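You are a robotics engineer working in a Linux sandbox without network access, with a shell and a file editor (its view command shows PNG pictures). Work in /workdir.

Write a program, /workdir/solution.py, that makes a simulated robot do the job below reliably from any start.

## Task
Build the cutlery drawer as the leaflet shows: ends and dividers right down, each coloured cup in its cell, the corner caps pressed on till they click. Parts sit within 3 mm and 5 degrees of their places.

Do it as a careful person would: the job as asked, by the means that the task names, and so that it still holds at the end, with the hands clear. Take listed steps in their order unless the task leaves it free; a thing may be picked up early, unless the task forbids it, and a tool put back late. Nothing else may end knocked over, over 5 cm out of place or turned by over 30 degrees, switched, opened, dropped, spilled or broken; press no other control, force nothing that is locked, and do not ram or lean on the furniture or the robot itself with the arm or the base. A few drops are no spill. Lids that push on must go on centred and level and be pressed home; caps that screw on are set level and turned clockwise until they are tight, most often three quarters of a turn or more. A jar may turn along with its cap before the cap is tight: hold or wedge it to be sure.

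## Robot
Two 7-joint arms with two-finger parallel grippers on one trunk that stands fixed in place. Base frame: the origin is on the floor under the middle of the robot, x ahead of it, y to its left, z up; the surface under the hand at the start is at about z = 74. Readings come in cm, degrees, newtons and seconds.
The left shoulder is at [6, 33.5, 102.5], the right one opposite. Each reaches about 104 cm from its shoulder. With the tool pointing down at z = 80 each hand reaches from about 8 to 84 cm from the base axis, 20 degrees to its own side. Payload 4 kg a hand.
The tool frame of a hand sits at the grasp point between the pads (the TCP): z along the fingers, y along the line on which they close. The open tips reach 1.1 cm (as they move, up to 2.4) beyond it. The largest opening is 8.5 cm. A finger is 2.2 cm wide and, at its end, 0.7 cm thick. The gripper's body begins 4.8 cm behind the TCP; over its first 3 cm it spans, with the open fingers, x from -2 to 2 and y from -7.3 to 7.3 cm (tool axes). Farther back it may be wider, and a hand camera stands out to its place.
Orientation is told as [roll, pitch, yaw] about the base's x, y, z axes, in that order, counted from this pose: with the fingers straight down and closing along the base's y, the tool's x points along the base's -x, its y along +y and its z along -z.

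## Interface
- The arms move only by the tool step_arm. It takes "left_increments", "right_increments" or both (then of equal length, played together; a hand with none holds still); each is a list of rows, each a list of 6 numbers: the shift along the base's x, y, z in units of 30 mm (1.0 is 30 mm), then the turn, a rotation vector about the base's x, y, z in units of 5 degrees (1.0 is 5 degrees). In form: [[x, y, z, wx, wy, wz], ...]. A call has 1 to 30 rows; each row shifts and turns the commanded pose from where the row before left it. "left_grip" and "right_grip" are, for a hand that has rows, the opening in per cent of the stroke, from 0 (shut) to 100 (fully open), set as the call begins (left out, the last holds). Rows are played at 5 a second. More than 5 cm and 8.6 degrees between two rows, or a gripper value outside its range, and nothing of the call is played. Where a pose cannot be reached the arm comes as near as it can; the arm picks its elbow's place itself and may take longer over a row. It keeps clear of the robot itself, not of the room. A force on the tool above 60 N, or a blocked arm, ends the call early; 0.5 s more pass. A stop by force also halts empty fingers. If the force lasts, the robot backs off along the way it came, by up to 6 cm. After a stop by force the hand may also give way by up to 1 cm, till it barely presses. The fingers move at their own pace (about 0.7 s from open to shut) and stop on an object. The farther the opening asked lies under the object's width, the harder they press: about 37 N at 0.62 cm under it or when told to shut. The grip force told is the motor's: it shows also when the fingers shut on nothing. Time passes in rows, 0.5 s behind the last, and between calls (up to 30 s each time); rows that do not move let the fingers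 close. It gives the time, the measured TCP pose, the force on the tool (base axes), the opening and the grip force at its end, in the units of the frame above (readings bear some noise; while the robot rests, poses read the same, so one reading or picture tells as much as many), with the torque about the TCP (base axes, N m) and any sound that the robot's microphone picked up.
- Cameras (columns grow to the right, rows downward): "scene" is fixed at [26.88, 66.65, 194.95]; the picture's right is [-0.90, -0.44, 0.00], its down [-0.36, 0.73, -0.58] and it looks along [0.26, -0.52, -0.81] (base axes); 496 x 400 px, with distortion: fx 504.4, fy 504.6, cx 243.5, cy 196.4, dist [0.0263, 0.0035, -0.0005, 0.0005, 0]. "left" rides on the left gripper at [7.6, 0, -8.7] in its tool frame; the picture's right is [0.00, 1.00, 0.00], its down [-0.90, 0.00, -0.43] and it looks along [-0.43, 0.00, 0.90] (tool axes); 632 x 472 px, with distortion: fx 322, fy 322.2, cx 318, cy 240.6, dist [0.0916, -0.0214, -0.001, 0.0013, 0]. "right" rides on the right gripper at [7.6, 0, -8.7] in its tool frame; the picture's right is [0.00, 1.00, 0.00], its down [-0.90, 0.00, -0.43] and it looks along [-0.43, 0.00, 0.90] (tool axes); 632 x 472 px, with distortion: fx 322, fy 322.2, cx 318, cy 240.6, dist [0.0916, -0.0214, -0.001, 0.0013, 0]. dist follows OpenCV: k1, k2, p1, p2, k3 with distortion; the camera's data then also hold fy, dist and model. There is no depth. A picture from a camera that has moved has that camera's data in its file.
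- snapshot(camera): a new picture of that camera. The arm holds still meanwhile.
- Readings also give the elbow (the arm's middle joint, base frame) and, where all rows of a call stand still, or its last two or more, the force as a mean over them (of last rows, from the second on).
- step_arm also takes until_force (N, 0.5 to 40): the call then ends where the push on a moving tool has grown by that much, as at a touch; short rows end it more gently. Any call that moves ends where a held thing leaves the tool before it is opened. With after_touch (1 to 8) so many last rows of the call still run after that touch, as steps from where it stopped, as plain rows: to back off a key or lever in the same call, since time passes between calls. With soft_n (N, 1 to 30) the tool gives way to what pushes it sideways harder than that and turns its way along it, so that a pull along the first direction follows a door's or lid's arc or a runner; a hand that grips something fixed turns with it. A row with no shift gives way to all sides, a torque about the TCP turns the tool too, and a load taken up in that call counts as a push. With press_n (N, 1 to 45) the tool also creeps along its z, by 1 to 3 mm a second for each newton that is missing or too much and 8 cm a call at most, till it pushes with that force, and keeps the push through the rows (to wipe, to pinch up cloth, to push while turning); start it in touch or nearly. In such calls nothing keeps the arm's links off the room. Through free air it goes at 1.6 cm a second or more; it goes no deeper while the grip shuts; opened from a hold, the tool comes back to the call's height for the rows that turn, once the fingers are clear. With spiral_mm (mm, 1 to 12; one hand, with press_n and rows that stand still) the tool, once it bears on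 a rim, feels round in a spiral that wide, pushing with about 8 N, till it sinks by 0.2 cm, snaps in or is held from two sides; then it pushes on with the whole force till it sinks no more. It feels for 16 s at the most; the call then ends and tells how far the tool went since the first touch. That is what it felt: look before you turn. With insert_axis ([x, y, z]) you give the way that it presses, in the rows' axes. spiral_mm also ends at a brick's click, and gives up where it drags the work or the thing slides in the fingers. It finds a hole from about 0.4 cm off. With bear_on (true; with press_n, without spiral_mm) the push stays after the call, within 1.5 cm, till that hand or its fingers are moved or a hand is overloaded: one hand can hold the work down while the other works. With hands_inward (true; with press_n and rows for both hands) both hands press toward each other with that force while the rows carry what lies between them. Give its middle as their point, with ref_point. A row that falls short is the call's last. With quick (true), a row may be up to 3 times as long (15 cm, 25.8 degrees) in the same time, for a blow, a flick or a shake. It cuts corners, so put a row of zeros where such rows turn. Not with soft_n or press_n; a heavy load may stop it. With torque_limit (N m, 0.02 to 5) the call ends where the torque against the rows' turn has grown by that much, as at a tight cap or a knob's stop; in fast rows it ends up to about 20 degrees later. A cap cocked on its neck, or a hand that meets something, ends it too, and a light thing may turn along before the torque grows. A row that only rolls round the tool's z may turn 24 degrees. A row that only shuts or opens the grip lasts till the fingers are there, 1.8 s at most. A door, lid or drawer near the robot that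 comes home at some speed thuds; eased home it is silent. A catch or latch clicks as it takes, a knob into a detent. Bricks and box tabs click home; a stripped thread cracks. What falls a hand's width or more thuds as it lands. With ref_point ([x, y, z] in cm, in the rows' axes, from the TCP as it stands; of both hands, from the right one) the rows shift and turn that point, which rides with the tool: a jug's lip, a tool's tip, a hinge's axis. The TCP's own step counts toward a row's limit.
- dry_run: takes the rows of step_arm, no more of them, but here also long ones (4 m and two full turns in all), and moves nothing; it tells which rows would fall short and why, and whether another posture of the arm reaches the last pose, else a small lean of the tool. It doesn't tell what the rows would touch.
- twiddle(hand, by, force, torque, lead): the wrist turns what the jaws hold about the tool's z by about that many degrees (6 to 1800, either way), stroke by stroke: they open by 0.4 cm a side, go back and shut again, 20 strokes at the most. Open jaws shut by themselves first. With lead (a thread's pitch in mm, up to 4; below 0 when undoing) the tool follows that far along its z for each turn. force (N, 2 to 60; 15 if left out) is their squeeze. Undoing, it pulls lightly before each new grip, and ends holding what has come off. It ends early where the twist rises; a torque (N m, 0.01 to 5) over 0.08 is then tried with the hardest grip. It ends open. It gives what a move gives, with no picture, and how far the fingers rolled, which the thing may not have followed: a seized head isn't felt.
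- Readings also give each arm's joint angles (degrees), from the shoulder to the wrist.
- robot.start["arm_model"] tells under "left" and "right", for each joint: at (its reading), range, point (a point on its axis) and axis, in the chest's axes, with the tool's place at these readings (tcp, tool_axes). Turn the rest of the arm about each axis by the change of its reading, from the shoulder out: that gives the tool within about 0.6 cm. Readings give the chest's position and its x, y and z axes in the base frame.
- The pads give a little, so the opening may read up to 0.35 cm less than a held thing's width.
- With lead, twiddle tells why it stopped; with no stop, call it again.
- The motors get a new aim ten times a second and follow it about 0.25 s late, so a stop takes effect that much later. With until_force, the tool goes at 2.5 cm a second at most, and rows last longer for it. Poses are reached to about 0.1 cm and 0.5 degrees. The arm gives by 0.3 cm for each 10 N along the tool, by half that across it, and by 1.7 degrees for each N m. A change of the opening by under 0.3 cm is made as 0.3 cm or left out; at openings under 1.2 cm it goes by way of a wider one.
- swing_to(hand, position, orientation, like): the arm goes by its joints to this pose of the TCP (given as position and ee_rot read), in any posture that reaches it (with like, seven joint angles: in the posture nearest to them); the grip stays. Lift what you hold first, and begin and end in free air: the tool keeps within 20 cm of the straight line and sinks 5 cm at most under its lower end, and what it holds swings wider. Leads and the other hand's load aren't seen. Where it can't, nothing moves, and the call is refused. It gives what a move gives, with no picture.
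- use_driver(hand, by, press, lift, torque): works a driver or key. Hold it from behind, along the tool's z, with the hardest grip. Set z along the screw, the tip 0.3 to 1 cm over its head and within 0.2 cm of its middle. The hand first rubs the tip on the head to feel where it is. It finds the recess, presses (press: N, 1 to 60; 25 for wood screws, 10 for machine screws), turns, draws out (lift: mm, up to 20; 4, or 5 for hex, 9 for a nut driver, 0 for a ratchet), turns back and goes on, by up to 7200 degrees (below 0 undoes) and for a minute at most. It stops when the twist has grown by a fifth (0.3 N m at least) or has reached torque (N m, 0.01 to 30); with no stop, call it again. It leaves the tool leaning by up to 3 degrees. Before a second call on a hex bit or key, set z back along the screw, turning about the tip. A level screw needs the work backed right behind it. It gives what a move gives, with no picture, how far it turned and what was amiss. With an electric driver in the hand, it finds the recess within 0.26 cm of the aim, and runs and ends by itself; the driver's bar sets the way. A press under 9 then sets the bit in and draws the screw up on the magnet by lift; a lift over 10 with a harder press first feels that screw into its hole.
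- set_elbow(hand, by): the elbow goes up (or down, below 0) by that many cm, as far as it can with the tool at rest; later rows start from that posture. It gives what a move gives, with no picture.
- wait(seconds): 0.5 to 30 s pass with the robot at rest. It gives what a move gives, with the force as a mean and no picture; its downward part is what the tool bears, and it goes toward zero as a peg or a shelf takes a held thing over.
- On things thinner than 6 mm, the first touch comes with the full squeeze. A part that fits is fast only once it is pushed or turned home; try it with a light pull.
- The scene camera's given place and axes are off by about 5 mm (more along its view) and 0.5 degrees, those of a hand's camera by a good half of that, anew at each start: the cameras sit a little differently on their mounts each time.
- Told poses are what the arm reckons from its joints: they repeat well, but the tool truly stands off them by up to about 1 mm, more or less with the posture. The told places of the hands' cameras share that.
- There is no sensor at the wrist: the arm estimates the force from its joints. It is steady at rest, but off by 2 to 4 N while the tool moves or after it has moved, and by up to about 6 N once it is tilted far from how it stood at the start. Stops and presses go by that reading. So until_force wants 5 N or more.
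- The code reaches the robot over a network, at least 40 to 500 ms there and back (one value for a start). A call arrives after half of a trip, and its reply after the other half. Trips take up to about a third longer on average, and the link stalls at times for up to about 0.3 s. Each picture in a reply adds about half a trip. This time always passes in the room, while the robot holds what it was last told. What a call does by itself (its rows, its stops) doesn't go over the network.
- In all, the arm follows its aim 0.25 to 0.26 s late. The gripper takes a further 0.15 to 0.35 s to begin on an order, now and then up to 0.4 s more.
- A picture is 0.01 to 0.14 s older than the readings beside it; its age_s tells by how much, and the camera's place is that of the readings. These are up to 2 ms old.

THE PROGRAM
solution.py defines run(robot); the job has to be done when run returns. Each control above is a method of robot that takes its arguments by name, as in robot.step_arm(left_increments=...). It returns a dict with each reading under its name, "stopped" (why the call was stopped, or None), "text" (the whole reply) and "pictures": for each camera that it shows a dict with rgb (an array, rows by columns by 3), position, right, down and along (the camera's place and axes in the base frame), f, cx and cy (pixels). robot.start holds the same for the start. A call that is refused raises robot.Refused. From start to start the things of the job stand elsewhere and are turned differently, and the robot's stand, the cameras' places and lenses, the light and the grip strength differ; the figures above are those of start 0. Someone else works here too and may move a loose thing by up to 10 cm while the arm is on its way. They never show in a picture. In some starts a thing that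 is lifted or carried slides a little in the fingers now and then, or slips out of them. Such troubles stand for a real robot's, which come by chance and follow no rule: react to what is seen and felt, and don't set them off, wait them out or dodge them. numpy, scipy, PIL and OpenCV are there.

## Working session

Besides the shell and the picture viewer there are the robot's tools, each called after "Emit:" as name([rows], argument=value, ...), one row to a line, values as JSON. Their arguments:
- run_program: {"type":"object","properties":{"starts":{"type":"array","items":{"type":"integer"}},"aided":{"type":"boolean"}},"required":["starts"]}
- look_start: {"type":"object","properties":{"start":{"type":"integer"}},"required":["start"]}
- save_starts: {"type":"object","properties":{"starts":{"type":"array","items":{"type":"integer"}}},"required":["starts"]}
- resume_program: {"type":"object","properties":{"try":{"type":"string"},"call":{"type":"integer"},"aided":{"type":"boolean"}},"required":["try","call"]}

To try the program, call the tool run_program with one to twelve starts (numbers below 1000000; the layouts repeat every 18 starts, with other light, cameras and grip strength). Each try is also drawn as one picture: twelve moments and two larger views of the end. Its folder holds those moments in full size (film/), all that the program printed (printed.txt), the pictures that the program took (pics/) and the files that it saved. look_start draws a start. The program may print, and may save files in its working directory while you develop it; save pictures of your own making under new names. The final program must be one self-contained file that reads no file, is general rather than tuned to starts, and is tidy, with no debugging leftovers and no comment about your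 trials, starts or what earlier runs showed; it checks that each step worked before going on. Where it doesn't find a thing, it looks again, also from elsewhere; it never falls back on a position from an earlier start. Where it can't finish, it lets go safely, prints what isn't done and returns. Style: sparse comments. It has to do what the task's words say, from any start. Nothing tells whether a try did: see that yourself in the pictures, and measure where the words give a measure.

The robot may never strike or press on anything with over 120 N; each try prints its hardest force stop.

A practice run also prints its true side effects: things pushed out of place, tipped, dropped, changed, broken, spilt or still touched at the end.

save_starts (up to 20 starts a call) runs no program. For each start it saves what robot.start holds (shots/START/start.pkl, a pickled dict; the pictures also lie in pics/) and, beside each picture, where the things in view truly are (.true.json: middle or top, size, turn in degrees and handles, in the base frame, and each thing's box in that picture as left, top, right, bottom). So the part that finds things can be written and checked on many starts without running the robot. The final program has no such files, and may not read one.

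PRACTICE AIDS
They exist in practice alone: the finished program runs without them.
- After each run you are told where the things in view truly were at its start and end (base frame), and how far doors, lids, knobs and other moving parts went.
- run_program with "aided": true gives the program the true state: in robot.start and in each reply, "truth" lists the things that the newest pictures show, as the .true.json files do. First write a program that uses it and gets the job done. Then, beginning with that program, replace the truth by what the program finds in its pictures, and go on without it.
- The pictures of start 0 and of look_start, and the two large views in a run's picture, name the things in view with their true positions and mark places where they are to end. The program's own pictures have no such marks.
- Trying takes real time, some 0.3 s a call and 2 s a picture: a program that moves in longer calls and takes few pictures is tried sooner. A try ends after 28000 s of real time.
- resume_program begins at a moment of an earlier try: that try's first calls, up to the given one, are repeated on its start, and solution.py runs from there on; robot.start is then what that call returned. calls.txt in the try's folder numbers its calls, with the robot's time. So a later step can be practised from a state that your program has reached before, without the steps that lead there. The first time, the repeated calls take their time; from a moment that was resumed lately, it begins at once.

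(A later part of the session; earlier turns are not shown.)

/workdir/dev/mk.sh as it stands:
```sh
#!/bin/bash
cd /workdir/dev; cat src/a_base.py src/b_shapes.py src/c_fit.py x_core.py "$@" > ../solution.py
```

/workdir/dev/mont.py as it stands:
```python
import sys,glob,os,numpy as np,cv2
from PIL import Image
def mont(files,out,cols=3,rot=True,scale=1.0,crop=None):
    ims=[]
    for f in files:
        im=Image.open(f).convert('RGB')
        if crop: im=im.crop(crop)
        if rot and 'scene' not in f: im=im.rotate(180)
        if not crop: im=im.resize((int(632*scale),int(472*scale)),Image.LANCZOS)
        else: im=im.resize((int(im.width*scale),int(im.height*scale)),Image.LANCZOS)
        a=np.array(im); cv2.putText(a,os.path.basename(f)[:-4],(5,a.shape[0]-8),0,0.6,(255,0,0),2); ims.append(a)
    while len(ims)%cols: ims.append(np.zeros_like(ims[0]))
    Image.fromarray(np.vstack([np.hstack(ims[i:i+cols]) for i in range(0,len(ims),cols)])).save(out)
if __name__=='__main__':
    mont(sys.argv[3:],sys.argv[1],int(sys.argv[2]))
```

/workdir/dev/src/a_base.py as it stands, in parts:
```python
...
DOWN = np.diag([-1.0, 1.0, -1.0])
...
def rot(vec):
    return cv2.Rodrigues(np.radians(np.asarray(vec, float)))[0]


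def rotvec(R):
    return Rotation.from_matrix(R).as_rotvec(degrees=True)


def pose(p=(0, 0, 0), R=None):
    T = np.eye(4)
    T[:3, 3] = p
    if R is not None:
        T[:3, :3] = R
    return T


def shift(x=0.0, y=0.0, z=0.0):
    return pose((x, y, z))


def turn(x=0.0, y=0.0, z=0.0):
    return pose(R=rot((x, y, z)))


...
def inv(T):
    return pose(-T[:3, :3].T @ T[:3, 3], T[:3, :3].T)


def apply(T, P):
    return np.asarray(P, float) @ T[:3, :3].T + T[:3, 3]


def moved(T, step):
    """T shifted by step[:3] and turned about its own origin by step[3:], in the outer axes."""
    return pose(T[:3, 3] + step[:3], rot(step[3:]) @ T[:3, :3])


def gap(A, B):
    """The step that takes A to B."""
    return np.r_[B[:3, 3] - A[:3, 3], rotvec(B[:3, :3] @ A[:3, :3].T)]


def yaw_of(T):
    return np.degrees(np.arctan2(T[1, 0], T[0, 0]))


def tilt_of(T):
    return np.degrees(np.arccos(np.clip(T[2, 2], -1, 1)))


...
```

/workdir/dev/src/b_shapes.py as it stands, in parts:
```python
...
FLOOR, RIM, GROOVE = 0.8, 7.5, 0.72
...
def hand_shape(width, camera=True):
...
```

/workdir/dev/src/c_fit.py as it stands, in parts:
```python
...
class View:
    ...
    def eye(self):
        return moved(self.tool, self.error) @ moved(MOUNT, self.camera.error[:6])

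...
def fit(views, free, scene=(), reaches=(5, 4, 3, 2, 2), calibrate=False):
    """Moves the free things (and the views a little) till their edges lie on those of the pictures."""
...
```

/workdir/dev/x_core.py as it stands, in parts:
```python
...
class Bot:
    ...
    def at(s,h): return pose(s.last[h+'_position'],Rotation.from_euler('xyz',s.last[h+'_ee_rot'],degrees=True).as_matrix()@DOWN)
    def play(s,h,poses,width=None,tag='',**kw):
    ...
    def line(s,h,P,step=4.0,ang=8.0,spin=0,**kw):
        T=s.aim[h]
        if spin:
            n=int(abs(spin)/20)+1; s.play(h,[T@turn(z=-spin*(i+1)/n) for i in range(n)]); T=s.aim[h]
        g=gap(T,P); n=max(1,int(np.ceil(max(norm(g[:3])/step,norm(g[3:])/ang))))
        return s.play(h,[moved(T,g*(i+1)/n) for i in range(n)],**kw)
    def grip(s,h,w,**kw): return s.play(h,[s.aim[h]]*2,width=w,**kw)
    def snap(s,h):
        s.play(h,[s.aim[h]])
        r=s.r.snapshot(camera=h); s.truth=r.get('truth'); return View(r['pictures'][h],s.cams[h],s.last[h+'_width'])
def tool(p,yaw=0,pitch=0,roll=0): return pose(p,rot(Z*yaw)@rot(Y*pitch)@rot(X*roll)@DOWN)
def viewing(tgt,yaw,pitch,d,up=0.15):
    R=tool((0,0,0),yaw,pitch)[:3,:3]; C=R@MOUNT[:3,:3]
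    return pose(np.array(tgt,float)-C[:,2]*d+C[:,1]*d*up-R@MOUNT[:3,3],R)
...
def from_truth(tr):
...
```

```bash
cd /workdir; ls runs/007_start8/pics; cd dev; python3 mont.py ../pics/z.png 2 $(ls ../runs/007_start8/pics/*.png | tail -2); cat geo.py; cat ../runs/007_start8/pics/$(ls ../runs/007_start8/pics | grep 'json' | grep -v true | tail -1)
```

```text
000_left.json
000_left.png
000_right.json
000_right.png
000_scene.json
000_scene.png
005_right.json
005_right.png
008_right.json
008_right.png
012_right.json
012_right.png
019_left.json
019_left.png
023_left.json
023_left.png
026_left.json
026_left.png
033_right.json
033_right.png
036_right.json
036_right.png
042_right.json
042_right.png
052_left.json
052_left.png
056_left.json
056_left.png
064_right.json
064_right.png
066_left.json
066_left.png
import numpy as np, cv2, json, pickle
from PIL import Image
def loadpic(path):
    p=json.load(open(path.replace('.png','.json')))
    for k in ('position','right','down','along','dist'): p[k]=np.array(p[k],float)
    p['rgb']=np.array(Image.open(path).convert('RGB'))
    return p
def K(p): return np.array([[p['f'],0,p['cx']],[0,p['fy'],p['cy']],[0,0,1.]])
def rays(p,uv):
    uv=np.asarray(uv,float).reshape(-1,1,2)
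    n=cv2.undistortPoints(uv,K(p),p['dist']).reshape(-1,2)
    return n[:,:1]*p['right']+n[:,1:]*p['down']+p['along']
def onz(p,uv,z):
    d=rays(p,uv); t=(z-p['position'][2])/d[:,2]
    return p['position']+d*t[:,None]
def proj(p,P):
    P=np.asarray(P,float).reshape(-1,3)-p['position']
    c=np.stack([P@p['right'],P@p['down'],P@p['along']],1)
    uv,_=cv2.projectPoints(c,np.zeros(3),np.zeros(3),K(p),p['dist'])
    return uv.reshape(-1,2)
{"position": [46.21, -5.36, 100.85], "right": [1.0, 0.0041, -0.0025], "down": [0.0044, -0.5699, 0.8217], "along": [0.002, -0.8217, -0.5699], "f": 322.0, "cx": 318.0, "cy": 240.6, "fy": 322.2, "dist": [0.0916, -0.0214, -0.001, 0.0013, 0], "model": "radial", "age_s": 0.045}
```

View /workdir/pics/z.png

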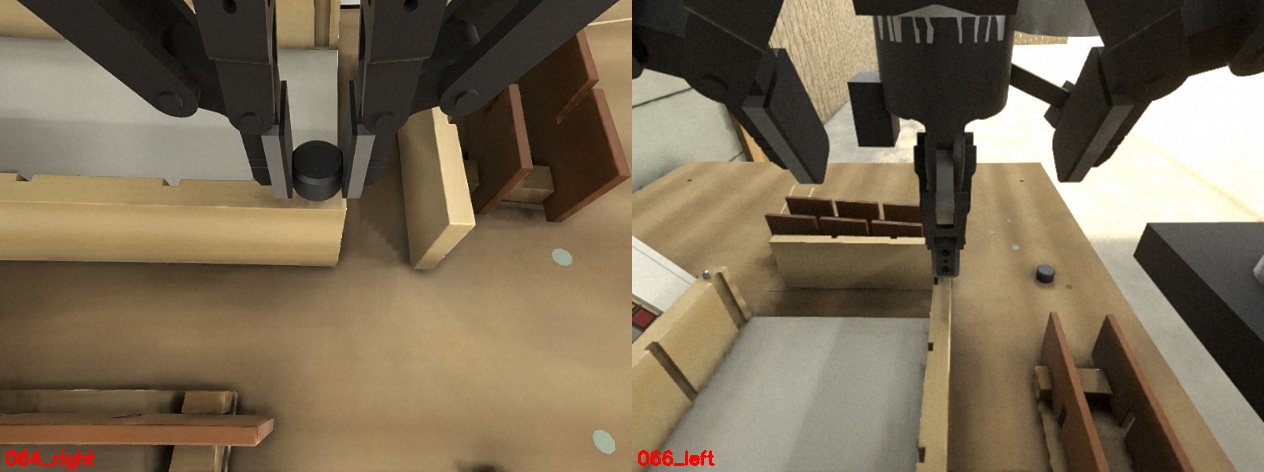

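```bash
cd /workdir/dev; cat > e2.py <<'E'
def run(robot):
    np.set_printoptions(precision=3,suppress=True,linewidth=170)
    S=robot.start; print(list(S)); 
    r=robot.wait(seconds=0.5); robot.start=r
    b=Bot(robot); h='right'
    def show(r,tag=''):
        extra=[l for l in r['text'].split('\n') if l.split(':')[0] not in r or 'sound' in l or 'stopped' in l]
        print(tag,r[h+'_position'],r[h+'_contact_force'],r[h+'_moment'],r[h+'_width'],[e for e in extra if 'joints allow' not in e],r['stopped'])
    show(robot.step_arm(right_increments=[[0,0,-0.6/3,0,0,0],[0]*6]))
    for i in range(14):
        r=robot.step_arm(right_increments=[[0,0,-0.15/3,0,0,0],[0]*6,[0]*6]); show(r,i)
        if r[h+'_contact_force'][2]>45: break
    print(r['text'])
    robot.snapshot(camera='right')
    robot.step_arm(right_increments=[[0]*6]*3,right_grip=50)
    show(robot.step_arm(right_increments=[[0,0,1,0,0,0]]*2))
    r=robot.snapshot(camera='right'); robot.snapshot(camera='left')
    print([t for t in r['truth']['things'] if 'cap' in t['name']] if isinstance(r['truth'],dict) else [t for t in r['truth'] if 'cap' in t['name']])
E
./mk.sh e2.py
```

```text
(no output)
```

Emit:
resume_program(try="007_start8", call=54, aided=true)

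```text
start 8: the program ran to its end; ended at 106 s after 21 calls; force stops 0; side effects: none; picture: runs/008_start8/film.png
truly, at the start (base frame, cm): drawer shell middle [57.1, -8.0, 78.1], turned -92.0 degrees; drawer back middle [54.9, -33.3, 77.3], turned -92.0 degrees; cutlery drawer front middle [56.1, 21.2, 78.6], turned -104.0 degrees; cross divider middle [58.4, -38.4, 77.2], turned -8.0 degrees; long divider middle [33.3, -5.5, 77.2], turned -92.0 degrees; cross divider middle [57.8, -42.9, 77.2], turned -8.0 degrees; long divider middle [37.8, -5.7, 77.2], turned -92.0 degrees; drawer cup middle [50.1, 44.7, 77.3], turned 117.0 degrees; drawer cup middle [61.6, 33.1, 77.3], turned -82.0 degrees; drawer cup middle [40.6, 33.9, 77.3], turned -116.0 degrees; corner cap middle [40.4, 23.8, 74.6], turned -152.0 degrees; corner cap middle [30.2, 19.7, 74.6], turned 170.0 degrees; corner cap middle [34.1, -34.6, 74.6], turned 43.0 degrees; corner cap middle [41.6, -43.6, 74.6], turned -22.0 degrees; long stand middle [35.6, -5.6, 75.0], turned -92.0 degrees; short stand middle [58.1, -40.7, 75.0], turned -8.0 degrees
truly, at the end (base frame, cm): drawer shell middle [57.0, -8.0, 78.1], turned -92.0 degrees; drawer back middle [54.9, -33.3, 77.3], turned -92.0 degrees; cutlery drawer front middle [56.1, 21.2, 78.6], turned -104.0 degrees; cross divider middle [58.4, -38.4, 77.2], turned -8.0 degrees; long divider middle [33.3, -5.5, 77.2], turned -92.0 degrees; cross divider middle [57.8, -42.9, 77.2], turned -8.0 degrees; long divider middle [37.8, -5.7, 77.2], turned -92.0 degrees; drawer cup middle [50.1, 44.7, 77.3], turned 117.0 degrees; drawer cup middle [61.6, 33.1, 77.3], turned -82.0 degrees; drawer cup middle [40.6, 33.9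, 77.3], turned -116.0 degrees; corner cap middle [40.4, 23.8, 74.6], turned -152.0 degrees; corner cap middle [30.2, 19.7, 74.6], turned 170.0 degrees; corner cap middle [34.1, -34.6, 74.6], turned 43.0 degrees; corner cap middle [46.3, -26.2, 82.3], turned -23.0 degrees; short stand middle [58.1, -40.7, 75.0], turned -8.0 degrees; long stand middle [35.6, -5.6, 75.0], turned -92.0 degrees
5] 2.08 [] None
0 [46.12, -26.26, 84.89] [-0.5, -1.8, 0.7] [0.28, 0.16, 0.06] 2.08 [] None
1 [46.12, -26.25, 84.81] [-0.2, -2.1, 0.6] [0.35, 0.19, 0.01] 2.08 [] None
2 [46.14, -26.24, 84.62] [0.5, -1.1, 0.5] [0.21, 0.11, 0.02] 2.08 [] None
3 [46.16, -26.23, 84.61] [0.1, -1.4, 2.5] [0.22, 0.1, 0.02] 2.08 [] None
4 [46.19, -26.22, 84.57] [1.3, -1.3, 5.9] [0.22, 0.07, 0.02] 2.08 [] None
5 [46.16, -26.24, 84.25] [-0.5, 1.6, 1.5] [0.17, 0.2, 0.02] 2.08 [] None
6 [46.17, -26.24, 84.24] [-0.9, 0.2, 5.0] [0.14, 0.21, 0.02] 2.08 [] None
7 [46.17, -26.24, 84.23] [-0.5, 0.3, 9.1] [0.14, 0.2, 0.02] 2.08 [] None
8 [46.17, -26.24, 84.23] [-0.8, 0.1, 11.2] [0.14, 0.2, 0.02] 2.08 [] None
9 [46.2, -26.23, 84.22] [-1.7, -0.3, 15.7] [0.13, 0.21, 0.02] 2.08 [] None
10 [46.21, -26.22, 84.21] [-2.3, -0.3, 17.7] [0.13, 0.21, 0.02] 2.08 [] None
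11 [46.19, -26.21, 84.1] [-2.5, -0.6, 18.1] [0.16, 0.21, 0.01] 2.08 [] None
12 [46.22, -26.22, 83.92] [-2.2, -0.2, 19.2] [0.11, 0.25, 0.01] 2.08 [] None
13 [46.22, -26.22, 83.92] [-1.3, 0.1, 20.0] [0.11, 0.24, 0.01] 2.08 [] None
clock: 101.8
left_position: [46.18, -16.31, 97.18]
left_ee_rot: [-0.1, -29.7, -89.8]
left_contact_force: [0.4, 2.7, 1.2]
left_mean force: [0.43, 2.71, 1.16]
left_moment: [-0.24, 0.31, -0.06]
left_width: 8.52
left_grip_force: 0.1
left_joint angles: [70.0, 43.3, 55.9, 81.0, -67.0, 70.8, -92.7]
left_elbow: [16.8, 5.82, 132.7]
right_position: [46.22, -26.22, 83.92]
right_ee_rot: [0.1, -0.5, -0.1]
right_contact_force: [-1.3, 0.1, 20.0]
right_mean force: [-1.26, 0.04, 20.13]
right_moment: [0.11, 0.24, 0.01]
right_width: 2.08
right_grip_force: 26.7
right_joint angles: [-29.7, 46.8, -62.5, 109.9, 51.2, 56.3, 122.7]
right_elbow: [31.9, -48.82, 131.7]
right joints allow a turn about the tool's z of: [360.0, -70.0]
chest position: [-0.03, 0.02, 102.48]
chest axes: [[1.0, 0.0, 0.0003], [0.0, 1.0, -0.0002], [-0.0003, 0.0002, 1.0]]
 [46.11, -26.28, 89.01] [-1.7, -1.4, -0.5] [0.23, -0.06, -0.19] 4.24 [] None
[{'name': 'corner cap', 'centre': [40.4, 23.8, 74.6], 'size': [2.1, 2.1, 1.3], 'yaw': -152.0, 'tilt': 0, 'foot_top_z': [74.0, 75.3]}, {'name': 'corner cap', 'centre': [30.2, 19.7, 74.6], 'size': [2.1, 2.1, 1.3], 'yaw': 170.0, 'tilt': 0, 'foot_top_z': [74.0, 75.3]}, {'name': 'corner cap', 'centre': [34.1, -34.6, 74.6], 'size': [2.1, 2.1, 1.3], 'yaw': 43.0, 'tilt': 0, 'foot_top_z': [74.0, 75.3]}, {'name': 'corner cap', 'centre': [46.3, -26.2, 82.3], 'size': [2.1, 2.1, 1.3], 'yaw': -23.0, 'tilt': 0, 'foot_top_z': [81.6, 82.9]}]
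```

```bash
cd /workdir/dev; tail -4 ../runs/008_start8/calls.txt; cat > e3.py <<'E'
def run(robot):
    np.set_printoptions(precision=3,suppress=True,linewidth=170)
    h='right'
    def show(r,tag=''):
        extra=[l for l in r['text'].split('\n') if l.split(':')[0] not in r or 'sound' in l or 'stopped' in l]
        print(tag,r[h+'_position'],r[h+'_contact_force'],r[h+'_moment'],r[h+'_width'],[e for e in extra if 'joints allow' not in e],r['stopped'],[k for k in r if not k.startswith(('left','right','chest'))] if tag==0 else '')
    r=robot.step_arm(right_increments=[[0.15/3,0.05/3,-3.2/3,0,0,0]]+[[0]*6]*4,right_grip=0); show(r)
    for i in range(16):
        r=robot.step_arm(right_increments=[[0,0,-0.15/3,0,0,0],[0]*6,[0]*6]); show(r,i)
        if r[h+'_contact_force'][2]>50: break
    show(robot.step_arm(right_increments=[[0,0,1,0,0,0]]*2))
    r=robot.snapshot(camera='right'); robot.snapshot(camera='left')
    print([t for t in r['truth'] if 'cap' in t['name']][-1])
E
./mk.sh e3.py
```

```text
72 104.2 s step_arm
73 105.4 s step_arm
74 105.5 s snapshot
75 105.7 s snapshot
```

Emit:
resume_program(try="008_start8", call=75, aided=true)

```text
start 8: the program ran to its end; ended at 128 s after 20 calls; force stops 0; side effects: none; picture: runs/009_start8/film.png
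truly, at the start (base frame, cm): drawer shell middle [57.1, -8.0, 78.1], turned -92.0 degrees; drawer back middle [54.9, -33.3, 77.3], turned -92.0 degrees; cutlery drawer front middle [56.1, 21.2, 78.6], turned -104.0 degrees; cross divider middle [58.4, -38.4, 77.2], turned -8.0 degrees; long divider middle [33.3, -5.5, 77.2], turned -92.0 degrees; cross divider middle [57.8, -42.9, 77.2], turned -8.0 degrees; long divider middle [37.8, -5.7, 77.2], turned -92.0 degrees; drawer cup middle [50.1, 44.7, 77.3], turned 117.0 degrees; drawer cup middle [61.6, 33.1, 77.3], turned -82.0 degrees; drawer cup middle [40.6, 33.9, 77.3], turned -116.0 degrees; corner cap middle [40.4, 23.8, 74.6], turned -152.0 degrees; corner cap middle [30.2, 19.7, 74.6], turned 170.0 degrees; corner cap middle [34.1, -34.6, 74.6], turned 43.0 degrees; corner cap middle [41.6, -43.6, 74.6], turned -22.0 degrees; long stand middle [35.6, -5.6, 75.0], turned -92.0 degrees; short stand middle [58.1, -40.7, 75.0], turned -8.0 degrees
truly, at the end (base frame, cm): drawer shell middle [57.1, -8.0, 78.1], turned -92.0 degrees; drawer back middle [54.9, -33.3, 77.3], turned -92.0 degrees; cutlery drawer front middle [56.1, 21.2, 78.6], turned -104.0 degrees; cross divider middle [58.4, -38.4, 77.2], turned -8.0 degrees; long divider middle [33.3, -5.5, 77.2], turned -92.0 degrees; cross divider middle [57.8, -42.9, 77.2], turned -8.0 degrees; long divider middle [37.8, -5.7, 77.2], turned -92.0 degrees; drawer cup middle [50.1, 44.7, 77.3], turned 117.0 degrees; drawer cup middle [61.6, 33.1, 77.3], turned -82.0 degrees; drawer cup middle [40.6, 33.9, 77.3], turned -116.0 degrees; corner cap middle [40.4, 23.8, 74.6], turned -152.0 degrees; corner cap middle [30.2, 19.7, 74.6], turned 170.0 degrees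; corner cap middle [34.1, -34.6, 74.6], turned 43.0 degrees; corner cap middle [46.3, -26.2, 82.2], turned -23.0 degrees; short stand middle [58.1, -40.7, 75.0], turned -8.0 degrees; long stand middle [35.6, -5.6, 75.0], turned -92.0 degrees
 [46.24, -26.2, 85.7] [-0.6, -1.6, -0.9] [0.39, 0.07, -0.04] 0.0 [] None 
0 [46.22, -26.19, 85.6] [0.1, -1.6, -0.9] [0.39, 0.19, -0.02] 0.0 [] None ['stopped', 'text', 'clock', 'truth', 'pictures']
1 [46.25, -26.19, 85.47] [0.3, -1.0, -0.5] [0.27, 0.24, 0.02] 0.0 [] None 
2 [46.28, -26.19, 85.31] [0.6, -1.1, 0.7] [0.3, 0.23, 0.04] 0.0 [] None 
3 [46.29, -26.19, 85.3] [0.0, -1.2, 4.1] [0.28, 0.25, 0.04] 0.0 [] None 
4 [46.31, -26.17, 85.29] [-0.3, -1.3, 6.2] [0.28, 0.26, 0.05] 0.0 [] None 
5 [46.31, -26.16, 85.29] [0.4, -1.1, 8.2] [0.29, 0.24, 0.04] 0.0 [] None 
6 [46.31, -26.15, 85.28] [-0.4, -1.5, 12.7] [0.28, 0.28, 0.05] 0.0 [] None 
7 [46.31, -26.14, 85.27] [-0.9, -1.7, 15.0] [0.27, 0.29, 0.04] 0.0 [] None 
8 [46.31, -26.14, 85.26] [-2.4, -1.0, 19.4] [0.29, 0.34, 0.05] 0.0 [] None 
9 [46.27, -26.16, 85.19] [-2.3, -2.3, 20.3] [0.27, 0.37, 0.04] 0.0 [] None 
10 [46.27, -26.16, 85.18] [-4.9, -1.9, 25.0] [0.27, 0.43, 0.03] 0.0 [] None 
11 [46.27, -26.16, 85.18] [-5.4, -2.2, 27.3] [0.27, 0.45, 0.03] 0.0 [] None 
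12 [46.27, -26.16, 85.18] [-6.3, -2.6, 31.7] [0.26, 0.48, 0.04] 0.0 [] None 
13 [46.27, -26.16, 85.17] [-6.8, -2.9, 34.1] [0.26, 0.5, 0.04] 0.0 [] None 
14 [46.27, -26.15, 85.17] [-7.7, -3.4, 38.6] [0.24, 0.52, 0.03] 0.0 [] None 
15 [46.27, -26.15, 85.17] [-8.2, -3.6, 40.9] [0.23, 0.54, 0.03] 0.0 [] None 
 [46.26, -26.27, 89.32] [-1.2, -1.9, -1.2] [0.29, 0.08, -0.23] 0.0 [] None 
{'name': 'corner cap', 'centre': [46.3, -26.2, 82.2], 'size': [2.1, 2.1, 1.3], 'yaw': -23.0, 'tilt': 0, 'foot_top_z': [81.5, 82.8]}
```

```bash
cd /workdir/dev; ls ../runs/009_start8; cat > e3.py <<'E'
def run(robot):
    np.set_printoptions(precision=3,suppress=True,linewidth=170)
    h='right'
    def show(r,tag=''):
        extra=[l for l in r['text'].split('\n') if not l.startswith(('left_','right_','chest','clock','right joints','left joints'))]
        print(tag,r[h+'_position'],r[h+'_contact_force'],r[h+'_moment'],r[h+'_width'],extra,[k for k in r if not k.startswith(('left_','right_','chest','text','clock','truth','pict','stopped'))])
    r=robot.step_arm(right_increments=[[0.15/3,0.05/3,-3.2/3,0,0,0]]+[[0]*6]*4,right_grip=0); show(r)
    show(robot.step_arm(right_increments=[[0,0,-0.15/3,0,0,0]]*8,until_force=6),'touch')
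    show(robot.step_arm(right_increments=[[0]*6]*3),'still')
    show(robot.step_arm(right_increments=[[0]*6]*10,press_n=15),'p15')
    show(robot.step_arm(right_increments=[[0]*6]*3),'still')
    show(robot.step_arm(right_increments=[[0]*6]*15,press_n=45),'p45')
    show(robot.step_arm(right_increments=[[0]*6]*3),'still')
    show(robot.step_arm(right_increments=[[0,0,1,0,0,0]]*2))
    r=robot.snapshot(camera='right')
    print([t for t in r['truth'] if 'cap' in t['name']][-1])
E
./mk.sh e3.py
```

```text
calls.txt
film
film.png
pics
printed.txt
solution.py
```

Emit:
resume_program(try="008_start8", call=75, aided=true)

```text
start 8: the program ran to its end; ended at 120 s after 9 calls; force stops 0; side effects: none; picture: runs/010_start8/film.png
truly, at the start (base frame, cm): drawer shell middle [57.1, -8.0, 78.1], turned -92.0 degrees; drawer back middle [54.9, -33.3, 77.3], turned -92.0 degrees; cutlery drawer front middle [56.1, 21.2, 78.6], turned -104.0 degrees; cross divider middle [58.4, -38.4, 77.2], turned -8.0 degrees; long divider middle [33.3, -5.5, 77.2], turned -92.0 degrees; cross divider middle [57.8, -42.9, 77.2], turned -8.0 degrees; long divider middle [37.8, -5.7, 77.2], turned -92.0 degrees; drawer cup middle [50.1, 44.7, 77.3], turned 117.0 degrees; drawer cup middle [61.6, 33.1, 77.3], turned -82.0 degrees; drawer cup middle [40.6, 33.9, 77.3], turned -116.0 degrees; corner cap middle [40.4, 23.8, 74.6], turned -152.0 degrees; corner cap middle [30.2, 19.7, 74.6], turned 170.0 degrees; corner cap middle [34.1, -34.6, 74.6], turned 43.0 degrees; corner cap middle [41.6, -43.6, 74.6], turned -22.0 degrees; long stand middle [35.6, -5.6, 75.0], turned -92.0 degrees; short stand middle [58.1, -40.7, 75.0], turned -8.0 degrees
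truly, at the end (base frame, cm): drawer shell middle [57.1, -8.0, 78.1], turned -92.0 degrees; drawer back middle [54.9, -33.3, 77.3], turned -92.0 degrees; cutlery drawer front middle [56.1, 21.2, 78.6], turned -104.0 degrees; cross divider middle [58.4, -38.4, 77.2], turned -8.0 degrees; long divider middle [33.3, -5.5, 77.2], turned -92.0 degrees; cross divider middle [57.8, -42.9, 77.2], turned -8.0 degrees; long divider middle [37.8, -5.7, 77.2], turned -92.0 degrees; drawer cup middle [50.1, 44.7, 77.3], turned 117.0 degrees; drawer cup middle [61.6, 33.1, 77.3], turned -82.0 degrees; drawer cup middle [40.6, 33.9, 77.3], turned -116.0 degrees; corner cap middle [40.4, 23.8, 74.6], turned -152.0 degrees; corner cap middle [30.2, 19.7, 74.6], turned 170.0 degrees; corner cap middle [34.1, -34.6, 74.6], turned 43.0 degrees; corner cap middle [46.3, -26.2, 82.2], turned -23.0 degrees; short stand middle [58.1, -40.7, 75.0], turned -8.0 degrees; long stand middle [35.6, -5.6, 75.0], turned -92.0 degrees
 [46.24, -26.2, 85.7] [-0.6, -1.6, -0.9] [0.39, 0.07, -0.04] 0.0 [] ["right joints allow a turn about the tool's z of"]
touch [46.25, -26.25, 85.33] [-0.2, -1.8, 0.2] [0.4, 0.24, 0.02] 0.0 ["stopped in row 5 (right hand): the force on the tool changed by as much as was asked; the commanded pose now lies on the row's line, as far along as the tool got"] ["right joints allow a turn about the tool's z of"]
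still [46.26, -26.24, 85.33] [-0.2, -1.7, 0.0] [0.4, 0.24, 0.01] 0.0 [] ["right joints allow a turn about the tool's z of"]
p15 [46.28, -26.16, 85.29] [-1.6, -2.4, 15.0] [0.39, 0.3, 0.01] 0.0 [] ["right joints allow a turn about the tool's z of"]
still [46.28, -26.15, 85.29] [-1.7, -2.3, 15.0] [0.39, 0.29, 0.01] 0.0 [] ["right joints allow a turn about the tool's z of"]
p45 [46.25, -26.16, 85.16] [-10.0, -5.0, 45.3] [0.36, 0.61, 0.02] 0.0 ['heard: snap'] ["right joints allow a turn about the tool's z of", 'heard']
still [46.25, -26.16, 85.16] [-10.0, -5.0, 45.3] [0.35, 0.62, 0.02] 0.0 [] ["right joints allow a turn about the tool's z of"]
 [46.31, -26.28, 89.26] [-1.4, -0.8, -1.6] [0.14, -0.01, -0.25] 0.0 [] ["right joints allow a turn about the tool's z of"]
{'name': 'corner cap', 'centre': [46.3, -26.2, 82.2], 'size': [2.1, 2.1, 1.3], 'yaw': -23.0, 'tilt': 0, 'foot_top_z': [81.5, 82.8]}
```

```bash
cd /workdir/dev; cat > e4.py <<'E'
def run(robot):
    np.set_printoptions(precision=2,suppress=True,linewidth=170)
    h='right'
    def go(d,n=1,still=1,**kw): return robot.step_arm(right_increments=[[float(v) for v in np.array(d)/3/n]+[0,0,0]]*n+[[0]*6]*still,**kw)
    r=go((0,0,-0.5))
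    y=0
    for dy in (0.6,0.5,0.4,0.3,0.2,0.1,-0.1,-0.2,-0.3,-0.4,-0.5):
        r=go((0,dy-y,0)); y=dy; p0=np.array(r[h+'_position']); f0=np.array(r[h+'_contact_force'])
        out=[]
        for k in range(4):
            r=go((0,0,-0.3),2,2); p=np.array(r[h+'_position']); f=np.array(r[h+'_contact_force'])-f0
            out.append(f"{p[1]:.2f} {p[2]:.2f} F{f[1]:.0f} {f[2]:.0f}")
        go((0,0,1.2),2,1)
        print(dy,p0,' | '.join(out))
    r=robot.snapshot(camera='right')
    print([t for t in r['truth'] if 'cap' in t['name']][-1])
E
./mk.sh e4.py
```

```text
(no output)
```

Emit:
resume_program(try="007_start8", call=54, aided=true)

```text
start 8: the program ran to its end; ended at 171 s after 68 calls; force stops 0; side effects: cd lock is still touched; picture: runs/011_start8/film.png
truly, at the start (base frame, cm): drawer shell middle [57.1, -8.0, 78.1], turned -92.0 degrees; drawer back middle [54.9, -33.3, 77.3], turned -92.0 degrees; cutlery drawer front middle [56.1, 21.2, 78.6], turned -104.0 degrees; cross divider middle [58.4, -38.4, 77.2], turned -8.0 degrees; long divider middle [33.3, -5.5, 77.2], turned -92.0 degrees; cross divider middle [57.8, -42.9, 77.2], turned -8.0 degrees; long divider middle [37.8, -5.7, 77.2], turned -92.0 degrees; drawer cup middle [50.1, 44.7, 77.3], turned 117.0 degrees; drawer cup middle [61.6, 33.1, 77.3], turned -82.0 degrees; drawer cup middle [40.6, 33.9, 77.3], turned -116.0 degrees; corner cap middle [40.4, 23.8, 74.6], turned -152.0 degrees; corner cap middle [30.2, 19.7, 74.6], turned 170.0 degrees; corner cap middle [34.1, -34.6, 74.6], turned 43.0 degrees; corner cap middle [41.6, -43.6, 74.6], turned -22.0 degrees; long stand middle [35.6, -5.6, 75.0], turned -92.0 degrees; short stand middle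 [58.1, -40.7, 75.0], turned -8.0 degrees
truly, at the end (base frame, cm): drawer shell middle [56.8, -8.5, 78.1], turned -92.0 degrees; drawer back middle [54.9, -33.3, 77.3], turned -92.0 degrees; cutlery drawer front middle [56.1, 21.2, 78.6], turned -104.0 degrees; cross divider middle [58.4, -38.4, 77.2], turned -8.0 degrees; long divider middle [33.3, -5.5, 77.2], turned -92.0 degrees; cross divider middle [57.8, -42.9, 77.2], turned -8.0 degrees; long divider middle [37.8, -5.7, 77.2], turned -92.0 degrees; drawer cup middle [50.1, 44.7, 77.3], turned 117.0 degrees; drawer cup middle [61.6, 33.1, 77.3], turned -82.0 degrees; drawer cup middle [40.6, 33.9, 77.3], turned -116.0 degrees; corner cap middle [40.4, 23.8, 74.6], turned -152.0 degrees; corner cap middle [30.2, 19.7, 74.6], turned 170.0 degrees; corner cap middle [34.1, -34.6, 74.6], turned 43.0 degrees; corner cap middle [46.2, -26.8, 83.3], turned -23.0 degrees; short stand middle [58.1, -40.7, 75.0], turned -8.0 degrees; long stand middle [35.6, -5.6, 75.0], turned -92.0 degrees
0.6 [ 46.14 -25.7   85.18] -25.70 84.84 F0 1 | -25.69 84.82 F-1 8 | -25.67 84.82 F-0 12 | -25.60 84.73 F-1 18
0.5 [ 46.07 -25.77  85.16] -25.80 84.85 F1 1 | -25.78 84.75 F-0 6 | -25.73 84.75 F-1 13 | -25.70 84.72 F-1 19
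0.4 [ 46.08 -25.85  85.13] -25.87 84.90 F-0 0 | -25.92 84.66 F-1 3 | -26.02 84.56 F-4 8 | -25.99 84.13 F-4 13
0.3 [ 46.12 -25.99  85.14] -26.02 84.86 F-0 0 | -25.99 84.54 F-0 0 | -25.98 84.22 F0 0 | -25.96 84.18 F0 4
0.2 [ 46.15 -26.07  85.19] -26.08 84.89 F-1 1 | -26.06 84.57 F-0 2 | -26.02 84.31 F2 1 | -26.00 84.18 F2 5
0.1 [ 46.12 -26.19  85.11] -26.20 84.86 F0 1 | -26.15 84.58 F0 2 | -26.12 84.26 F2 2 | -26.14 84.19 F2 7
-0.1 [ 46.09 -26.37  85.15] -26.34 84.84 F-0 0 | -26.26 84.64 F2 3 | -26.18 84.55 F3 6 | -26.29 84.14 F1 5
-0.2 [ 46.14 -26.48  85.16] -26.50 84.89 F-0 1 | -26.47 84.56 F-0 1 | -26.38 84.32 F2 1 | -26.39 84.14 F2 5
-0.3 [ 46.11 -26.55  85.1 ] -26.58 84.87 F0 1 | -26.54 84.56 F1 2 | -26.47 84.29 F3 2 | -26.50 84.16 F3 5
-0.4 [ 46.14 -26.66  85.18] -26.67 84.82 F-0 0 | -26.66 84.58 F0 1 | -26.60 84.23 F2 0 | -26.59 84.17 F3 5
-0.5 [ 46.11 -26.81  85.14] -26.74 84.87 F-0 1 | -26.74 84.62 F-0 2 | -26.72 84.30 F2 2 | -26.73 84.16 F2 6
{'name': 'corner cap', 'centre': [46.2, -26.8, 83.3], 'size': [2.1, 2.1, 1.3], 'yaw': -23.0, 'tilt': 1, 'foot_top_z': [82.6, 84.0]}
```

```bash
cd /workdir/dev; cat > e5.py <<'E'
def run(robot):
    np.set_printoptions(precision=2,suppress=True,linewidth=170)
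    r=robot.wait(seconds=0.5); robot.start=r
    b=Bot(robot); h='right'
    b.cams[h].error[:]=[-.036,.125,.13,-.28,-.35,.17,0]
    pin=np.array([46.2,-26.2,82.2]); A=28
    def P(z,dy=0): return pose(pin+[-0.1,dy,z],rot(X*A)@DOWN)@shift(z=-2.63)
    b.line(h,P(1.5),tag='tilt')
    b.line('left',viewing(pin,315,-40,22,0.2),tag='obs')
    b.snap('left')
    for z in (0.5,0.2,0.0,-0.15,-0.3,-0.45,-0.6):
        b.line(h,P(z)); r=b.play(h,[b.aim[h]]*2); print(z,apply(b.at(h),(0,0,2.63))-pin,r[h+'_contact_force'])
    b.snap('left'); b.snap(h)
    print([t for t in b.truth if 'cap' in t['name']][-1])
    b.grip(h,3.0); b.snap('left'); b.line(h,b.aim[h]@shift(z=-3)); b.snap('left')
    print([t for t in b.truth if 'cap' in t['name']][-1])
E
./mk.sh e5.py
```

```text
(no output)
```

Emit:
resume_program(try="007_start8", call=54, aided=true)

```text
start 8: the program ran to its end; ended at 108 s after 29 calls; force stops 0; side effects: none; picture: runs/012_start8/film.png
truly, at the start (base frame, cm): drawer shell middle [57.1, -8.0, 78.1], turned -92.0 degrees; drawer back middle [54.9, -33.3, 77.3], turned -92.0 degrees; cutlery drawer front middle [56.1, 21.2, 78.6], turned -104.0 degrees; cross divider middle [58.4, -38.4, 77.2], turned -8.0 degrees; long divider middle [33.3, -5.5, 77.2], turned -92.0 degrees; cross divider middle [57.8, -42.9, 77.2], turned -8.0 degrees; long divider middle [37.8, -5.7, 77.2], turned -92.0 degrees; drawer cup middle [50.1, 44.7, 77.3], turned 117.0 degrees; drawer cup middle [61.6, 33.1, 77.3], turned -82.0 degrees; drawer cup middle [40.6, 33.9, 77.3], turned -116.0 degrees; corner cap middle [40.4, 23.8, 74.6], turned -152.0 degrees; corner cap middle [30.2, 19.7, 74.6], turned 170.0 degrees; corner cap middle [34.1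, -34.6, 74.6], turned 43.0 degrees; corner cap middle [41.6, -43.6, 74.6], turned -22.0 degrees; long stand middle [35.6, -5.6, 75.0], turned -92.0 degrees; short stand middle [58.1, -40.7, 75.0], turned -8.0 degrees
truly, at the end (base frame, cm): drawer shell middle [57.1, -8.0, 78.1], turned -92.0 degrees; drawer back middle [54.9, -33.3, 77.3], turned -92.0 degrees; cutlery drawer front middle [56.1, 21.2, 78.6], turned -104.0 degrees; cross divider middle [58.4, -38.4, 77.2], turned -8.0 degrees; long divider middle [33.3, -5.5, 77.2], turned -92.0 degrees; cross divider middle [57.8, -42.9, 77.2], turned -8.0 degrees; long divider middle [37.8, -5.7, 77.2], turned -92.0 degrees; drawer cup middle [50.1, 44.7, 77.3], turned 117.0 degrees; drawer cup middle [61.6, 33.1, 77.3], turned -82.0 degrees; drawer cup middle [40.6, 33.9, 77.3], turned -116.0 degrees; corner cap middle [40.4, 23.8, 74.6], turned -152.0 degrees; corner cap middle [30.2, 19.7, 74.6], turned 170.0 degrees; corner cap middle [34.1, -34.6, 74.6], turned 43.0 degrees; corner cap middle [46.4, -26.2, 82.3], turned -23.0 degrees; short stand middle [58.1, -40.7, 75.0], turned -8.0 degrees; long stand middle [35.6, -5.6, 75.0], turned -92.0 degrees
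tilt right p [46.12, -27.47, 86.05] e [ 0.02 -0.04  0.03  0.1  -0.2   0.  ] F [-0.7, -2.5, -1.1] M [0.4, 0.22, -0.09] w 2.08 26.7 t 85.0 []
obs left p [41.34, -21.38, 93.63] e [-0.04  0.    0.   -0.21 -0.21  0.1 ] F [-0.6, 2.2, 0.6] M [-0.2, 0.23, -0.08] w 8.52 0.0 t 87.5 []
0.5 [-0.09 -0.03  0.46] [-1.1, -1.7, -0.8]
0.2 [-0.05 -0.03  0.23] [-1.1, -1.8, -0.5]
0.0 [-0.06 -0.01  0.03] [-0.2, -2.3, -0.8]
-0.15 [-0.05 -0.04 -0.16] [0.1, -2.0, -0.7]
-0.3 [-0.01 -0.03 -0.23] [0.6, -2.0, -0.4]
-0.45 [-0.01 -0.04 -0.24] [1.7, -1.6, 3.0]
 right p [46.18, -27.47, 84.27] e [ 0.08 -0.04  0.35  0.   -0.3   0.  ] F [1.1, -1.8, 5.5] M [0.37, 0.25, 0.11] w 2.08 26.7 t 100.5 []
 right p [46.19, -27.47, 84.27] e [ 0.09 -0.04  0.35  0.   -0.3   0.  ] F [1.2, -1.7, 5.6] M [0.37, 0.26, 0.11] w 2.08 26.8 t 101.6 []
-0.6 [ 0.   -0.04 -0.25] [1.2, -1.7, 5.6]
 right p [46.19, -27.47, 84.27] e [ 0.09 -0.04  0.35  0.   -0.3   0.  ] F [1.2, -1.7, 5.6] M [0.37, 0.26, 0.12] w 2.08 27.5 t 103.4 []
{'name': 'corner cap', 'centre': [46.3, -26.6, 82.5], 'size': [2.1, 2.1, 1.3], 'yaw': -20.0, 'tilt': 28, 'foot_top_z': [81.3, 83.8]}
 right p [46.17, -27.48, 84.28] e [ 0.07 -0.05  0.36 -0.   -0.3  -0.1 ] F [0.0, -2.0, -1.2] M [0.31, 0.28, 0.13] w 3.04 0.0 t 105.4 []
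{'name': 'corner cap', 'centre': [46.4, -26.2, 82.3], 'size': [2.1, 2.1, 1.3], 'yaw': -23.0, 'tilt': 0, 'foot_top_z': [81.6, 82.9]}
```

```bash
cd /workdir/dev; cat > e6.py <<'E'
def run(robot):
    np.set_printoptions(precision=3,suppress=True,linewidth=170)
    b=Bot(robot); W=from_truth(robot.start['truth'])
    b.cams['left'].error[:]=[-.095,-.13,-.26,-.14,-.02,.44,.06]; b.cams['right'].error[:]=[-.036,.125,.13,-.28,-.35,.17,0]
    sc=list(W.values()); sh=W['shell']; h='right'; o='left'; d=W['cross1']
    b.line(o,tool((45,30,108),0)); b.line(o,tool((45,30,108),270),spin=270)
    G=lambda z: d.T@shift(z=5.5-2.3+2.43+z)@pose(R=DOWN)
    b.line(h,G(14)@shift(y=4),width=8.5); v1=b.snap(h)
    b.line(h,G(7),width=2.6); v2=b.snap(h)
    fit([v1,v2],[d,W['cross0'],W['short stand']],sc); print(d.T[:3,3],yaw_of(d.T),tilt_of(d.T),d.match,d.spread)
    b.line(h,G(0),step=1.0,tag='down'); b.grip(h,0,tag='shut')
    held=inv(b.at(h))@d.T; print(held[:3,3],rotvec(held[:3,:3]@DOWN))
    b.line(h,moved(b.aim[h],np.r_[0,0,16,0,0,0]),tag='up')
    held=pose(held[:3,3]*[1,0,1],DOWN)
    seat=lambda z: sh.T@shift(11.9,0,z)@turn(z=90)
    b.line(h,seat(16)@inv(held))
    b.line(o,viewing(seat(8)[:3,3],270,-30,30,0.15),tag='obs')
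    b.line(h,seat(RIM+1.0)@inv(held),step=2,tag='hover')
    v1=b.snap(h); v2=b.snap(o); d.T=b.at(h)@held; d.loose=(.5,.1,.5,1,2,1); v2.sway=(0.1,0.1); v2.blockers=[(hand_shape(0.6),b.at(h),0.2)]
    for vs in ([v1],[v2],[v1,v2]):
        d.T=b.at(h)@held
        fit(vs,[d,sh],sc); print(gap(np.eye(4),inv(seat(RIM+1.0))@d.T),gap(held,inv(b.at(h))@d.T),d.match,sh.match,d.spread,sh.spread,sh.T[:3,3],yaw_of(sh.T),v2.error)
E
./mk.sh e6.py
```

```text
(no output)
```

Emit:
run_program(starts=[8], aided=true)

```text
start 8: the program ran to its end; ended at 30 s after 19 calls; force stops 0; side effects: cd cross is still touched; picture: runs/013_start8/film.png
truly, at the start (base frame, cm): drawer shell middle [57.1, -8.0, 78.1], turned -92.0 degrees; drawer back middle [54.9, -33.3, 77.3], turned -92.0 degrees; cutlery drawer front middle [56.1, 21.2, 78.6], turned -104.0 degrees; cross divider middle [58.4, -38.4, 77.2], turned -8.0 degrees; long divider middle [33.3, -5.5, 77.2], turned -92.0 degrees; cross divider middle [57.8, -42.9, 77.2], turned -8.0 degrees; long divider middle [37.8, -5.7, 77.2], turned -92.0 degrees; drawer cup middle [50.1, 44.7, 77.3], turned 117.0 degrees; drawer cup middle [61.6, 33.1, 77.3], turned -82.0 degrees; drawer cup middle [40.6, 33.9, 77.3], turned -116.0 degrees; corner cap middle [40.4, 23.8, 74.6], turned -152.0 degrees; corner cap middle [30.2, 19.7, 74.6], turned 170.0 degrees; corner cap middle [34.1, -34.6, 74.6], turned 43.0 degrees; corner cap middle [41.6, -43.6, 74.6], turned -22.0 degrees; long stand middle [35.6, -5.6, 75.0], turned -92.0 degrees; short stand middle [58.1, -40.7, 75.0], turned -8.0 degrees
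truly, at the end (base frame, cm): drawer shell middle [57.1, -8.0, 78.1], turned -92.0 degrees; drawer back middle [54.9, -33.3, 77.3], turned -92.0 degrees; cutlery drawer front middle [56.1, 21.2, 78.6], turned -104.0 degrees; cross divider middle [58.4, -38.4, 77.2], turned -8.0 degrees; long divider middle [33.3, -5.5, 77.2], turned -92.0 degrees; cross divider middle [56.7, -20.0, 85.2], turned -2.0 degrees; long divider middle [37.8, -5.7, 77.2], turned -92.0 degrees; drawer cup middle [50.1, 44.7, 77.3], turned 117.0 degrees; drawer cup middle [61.6, 33.1, 77.3], turned -82.0 degrees; drawer cup middle [40.6, 33.9, 77.3], turned -116.0 degrees; corner cap middle [40.4, 23.8, 74.6], turned -152.0 degrees; corner cap middle [30.2, 19.7, 74.6], turned 170.0 degrees; corner cap middle [34.1, -34.6, 74.6], turned 43.0 degrees; corner cap middle [41.6, -43.6, 74.6], turned -22.0 degrees; short stand middle [58.1, -40.7, 75.0], turned -8.0 degrees; drawer leaflet middle [81.8, -11.6, 87.3], turned -90.0 degrees
[ 57.845 -42.908  74.51 ] -7.463297343106681 0.08419905394792124 0.8854166666666666 [0.033 0.032 0.037 0.261 0.049 0.054]
down right p [57.86, -42.91, 80.06] e [ 0.01 -0.01 -0.08  0.11  0.18  0.16] F [-1.0, -1.4, -0.3] M [0.23, -0.05, -0.04] w 2.64 0.1 t 16.6 []
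shut right p [57.85, -42.9, 80.16] e [ 0.   -0.    0.02  0.1   0.08  0.06] F [-0.7, -1.6, -0.6] M [0.29, -0.02, -0.11] w 0.6 25.9 t 18.2 []
[-0.006 -0.008  5.65 ] [ 0.084 -0.096  0.063]
up right p [57.8, -42.94, 96.1] e [-0.05 -0.04 -0.04  0.1   0.08  0.06] F [-0.7, -1.9, -0.8] M [0.24, 0.19, -0.15] w 0.6 25.6 t 20.4 []
obs left p [56.68, -8.59, 99.07] e [-0.    0.04  0.02  0.2   0.26 -0.05] F [0.4, 3.3, 1.4] M [-0.37, 0.31, -0.14] w 8.52 0.0 t 25.8 []
hover right p [56.76, -20.02, 88.12] e [ 0.08 -0.13 -0.03 -0.    0.    0.1 ] F [0.4, -1.3, -0.4] M [0.27, 0.1, 0.04] w 0.6 26.3 t 27.2 []
[ 0.17  -0.097 -0.093 -0.22  -1.015  0.083] [-0.099  0.002  0.08   0.225 -1.015 -0.02 ] 0.9821428571428571 0.9243697478991597 [0.1   0.052 0.073 0.512 0.599 0.075] [0.033 0.034 0.018 0.046 0.045 0.056] [57.076 -7.986 74.002] -91.96287119216306 [0. 0. 0. 0. 0. 0.]
[ 0.031 -0.107 -0.06   0.07  -0.053  0.016] [ 0.015  0.019  0.047 -0.067 -0.059  0.054] 0.9626865671641791 0.9872611464968153 [0.103 0.073 0.035 0.289 0.204 0.247] [0.076 0.104 0.02  0.048 0.048 0.11 ] [57.104 -7.96  74.003] -91.96939337579917 [-0.    -0.02  -0.017 -0.013  0.021  0.001]
[ 0.033 -0.093 -0.048 -0.071 -0.09   0.068] [ 0.035  0.015  0.028  0.086 -0.1   -0.011] 0.9629629629629629 0.9601449275362319 [0.032 0.034 0.025 0.224 0.114 0.074] [0.031 0.032 0.017 0.045 0.043 0.049] [57.078 -7.979 74.006] -91.95693100987944 [-0.021 -0.024 -0.014 -0.037  0.032  0.012]
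```

```bash
cd /workdir/dev; cat > e7.py <<'E'
def run(robot):
    np.set_printoptions(precision=2,suppress=True,linewidth=170)
    h='right'; c=np.array([56.727,-19.927,87.17])
    def go(d,n=1,still=1,**kw): return robot.step_arm(right_increments=[[float(v) for v in np.array(d)/3/n]+[0,0,0]]*n+[[0]*6]*still,**kw)
    r=go((0,0,-0.7)); cur=np.array([0,0.0])
    for dx,dy in ((0,0.3),(0,0.2),(0,0.15),(0,0.1),(0,0.05),(0,0),(0,-0.05),(0,-0.1),(0,-0.15),(0,0),(0.1,0),(0.2,0),(-0.1,0),(-0.2,0)):
        r=go((dx-cur[0],dy-cur[1],0)); cur=np.array([dx,dy]); p0=np.array(r[h+'_position'])-c; f0=np.array(r[h+'_contact_force'])
        out=[]
        for k in range(2):
            r=go((0,0,-0.35),2,2); p=np.array(r[h+'_position'])-c; f=np.array(r[h+'_contact_force'])-f0
            out.append(f"{p} F{np.round(f)} yaw {r[h+'_ee_rot']} M {r[h+'_moment'][1]}")
        go((0,0,0.7),2,1)
        print(dx,dy,' | '.join(out))
    r=robot.snapshot(camera='left')
    print([t for t in r['truth'] if 'cross' in t['name'] or 'shell' in t['name']])
E
./mk.sh e7.py
```

```text
(no output)
```

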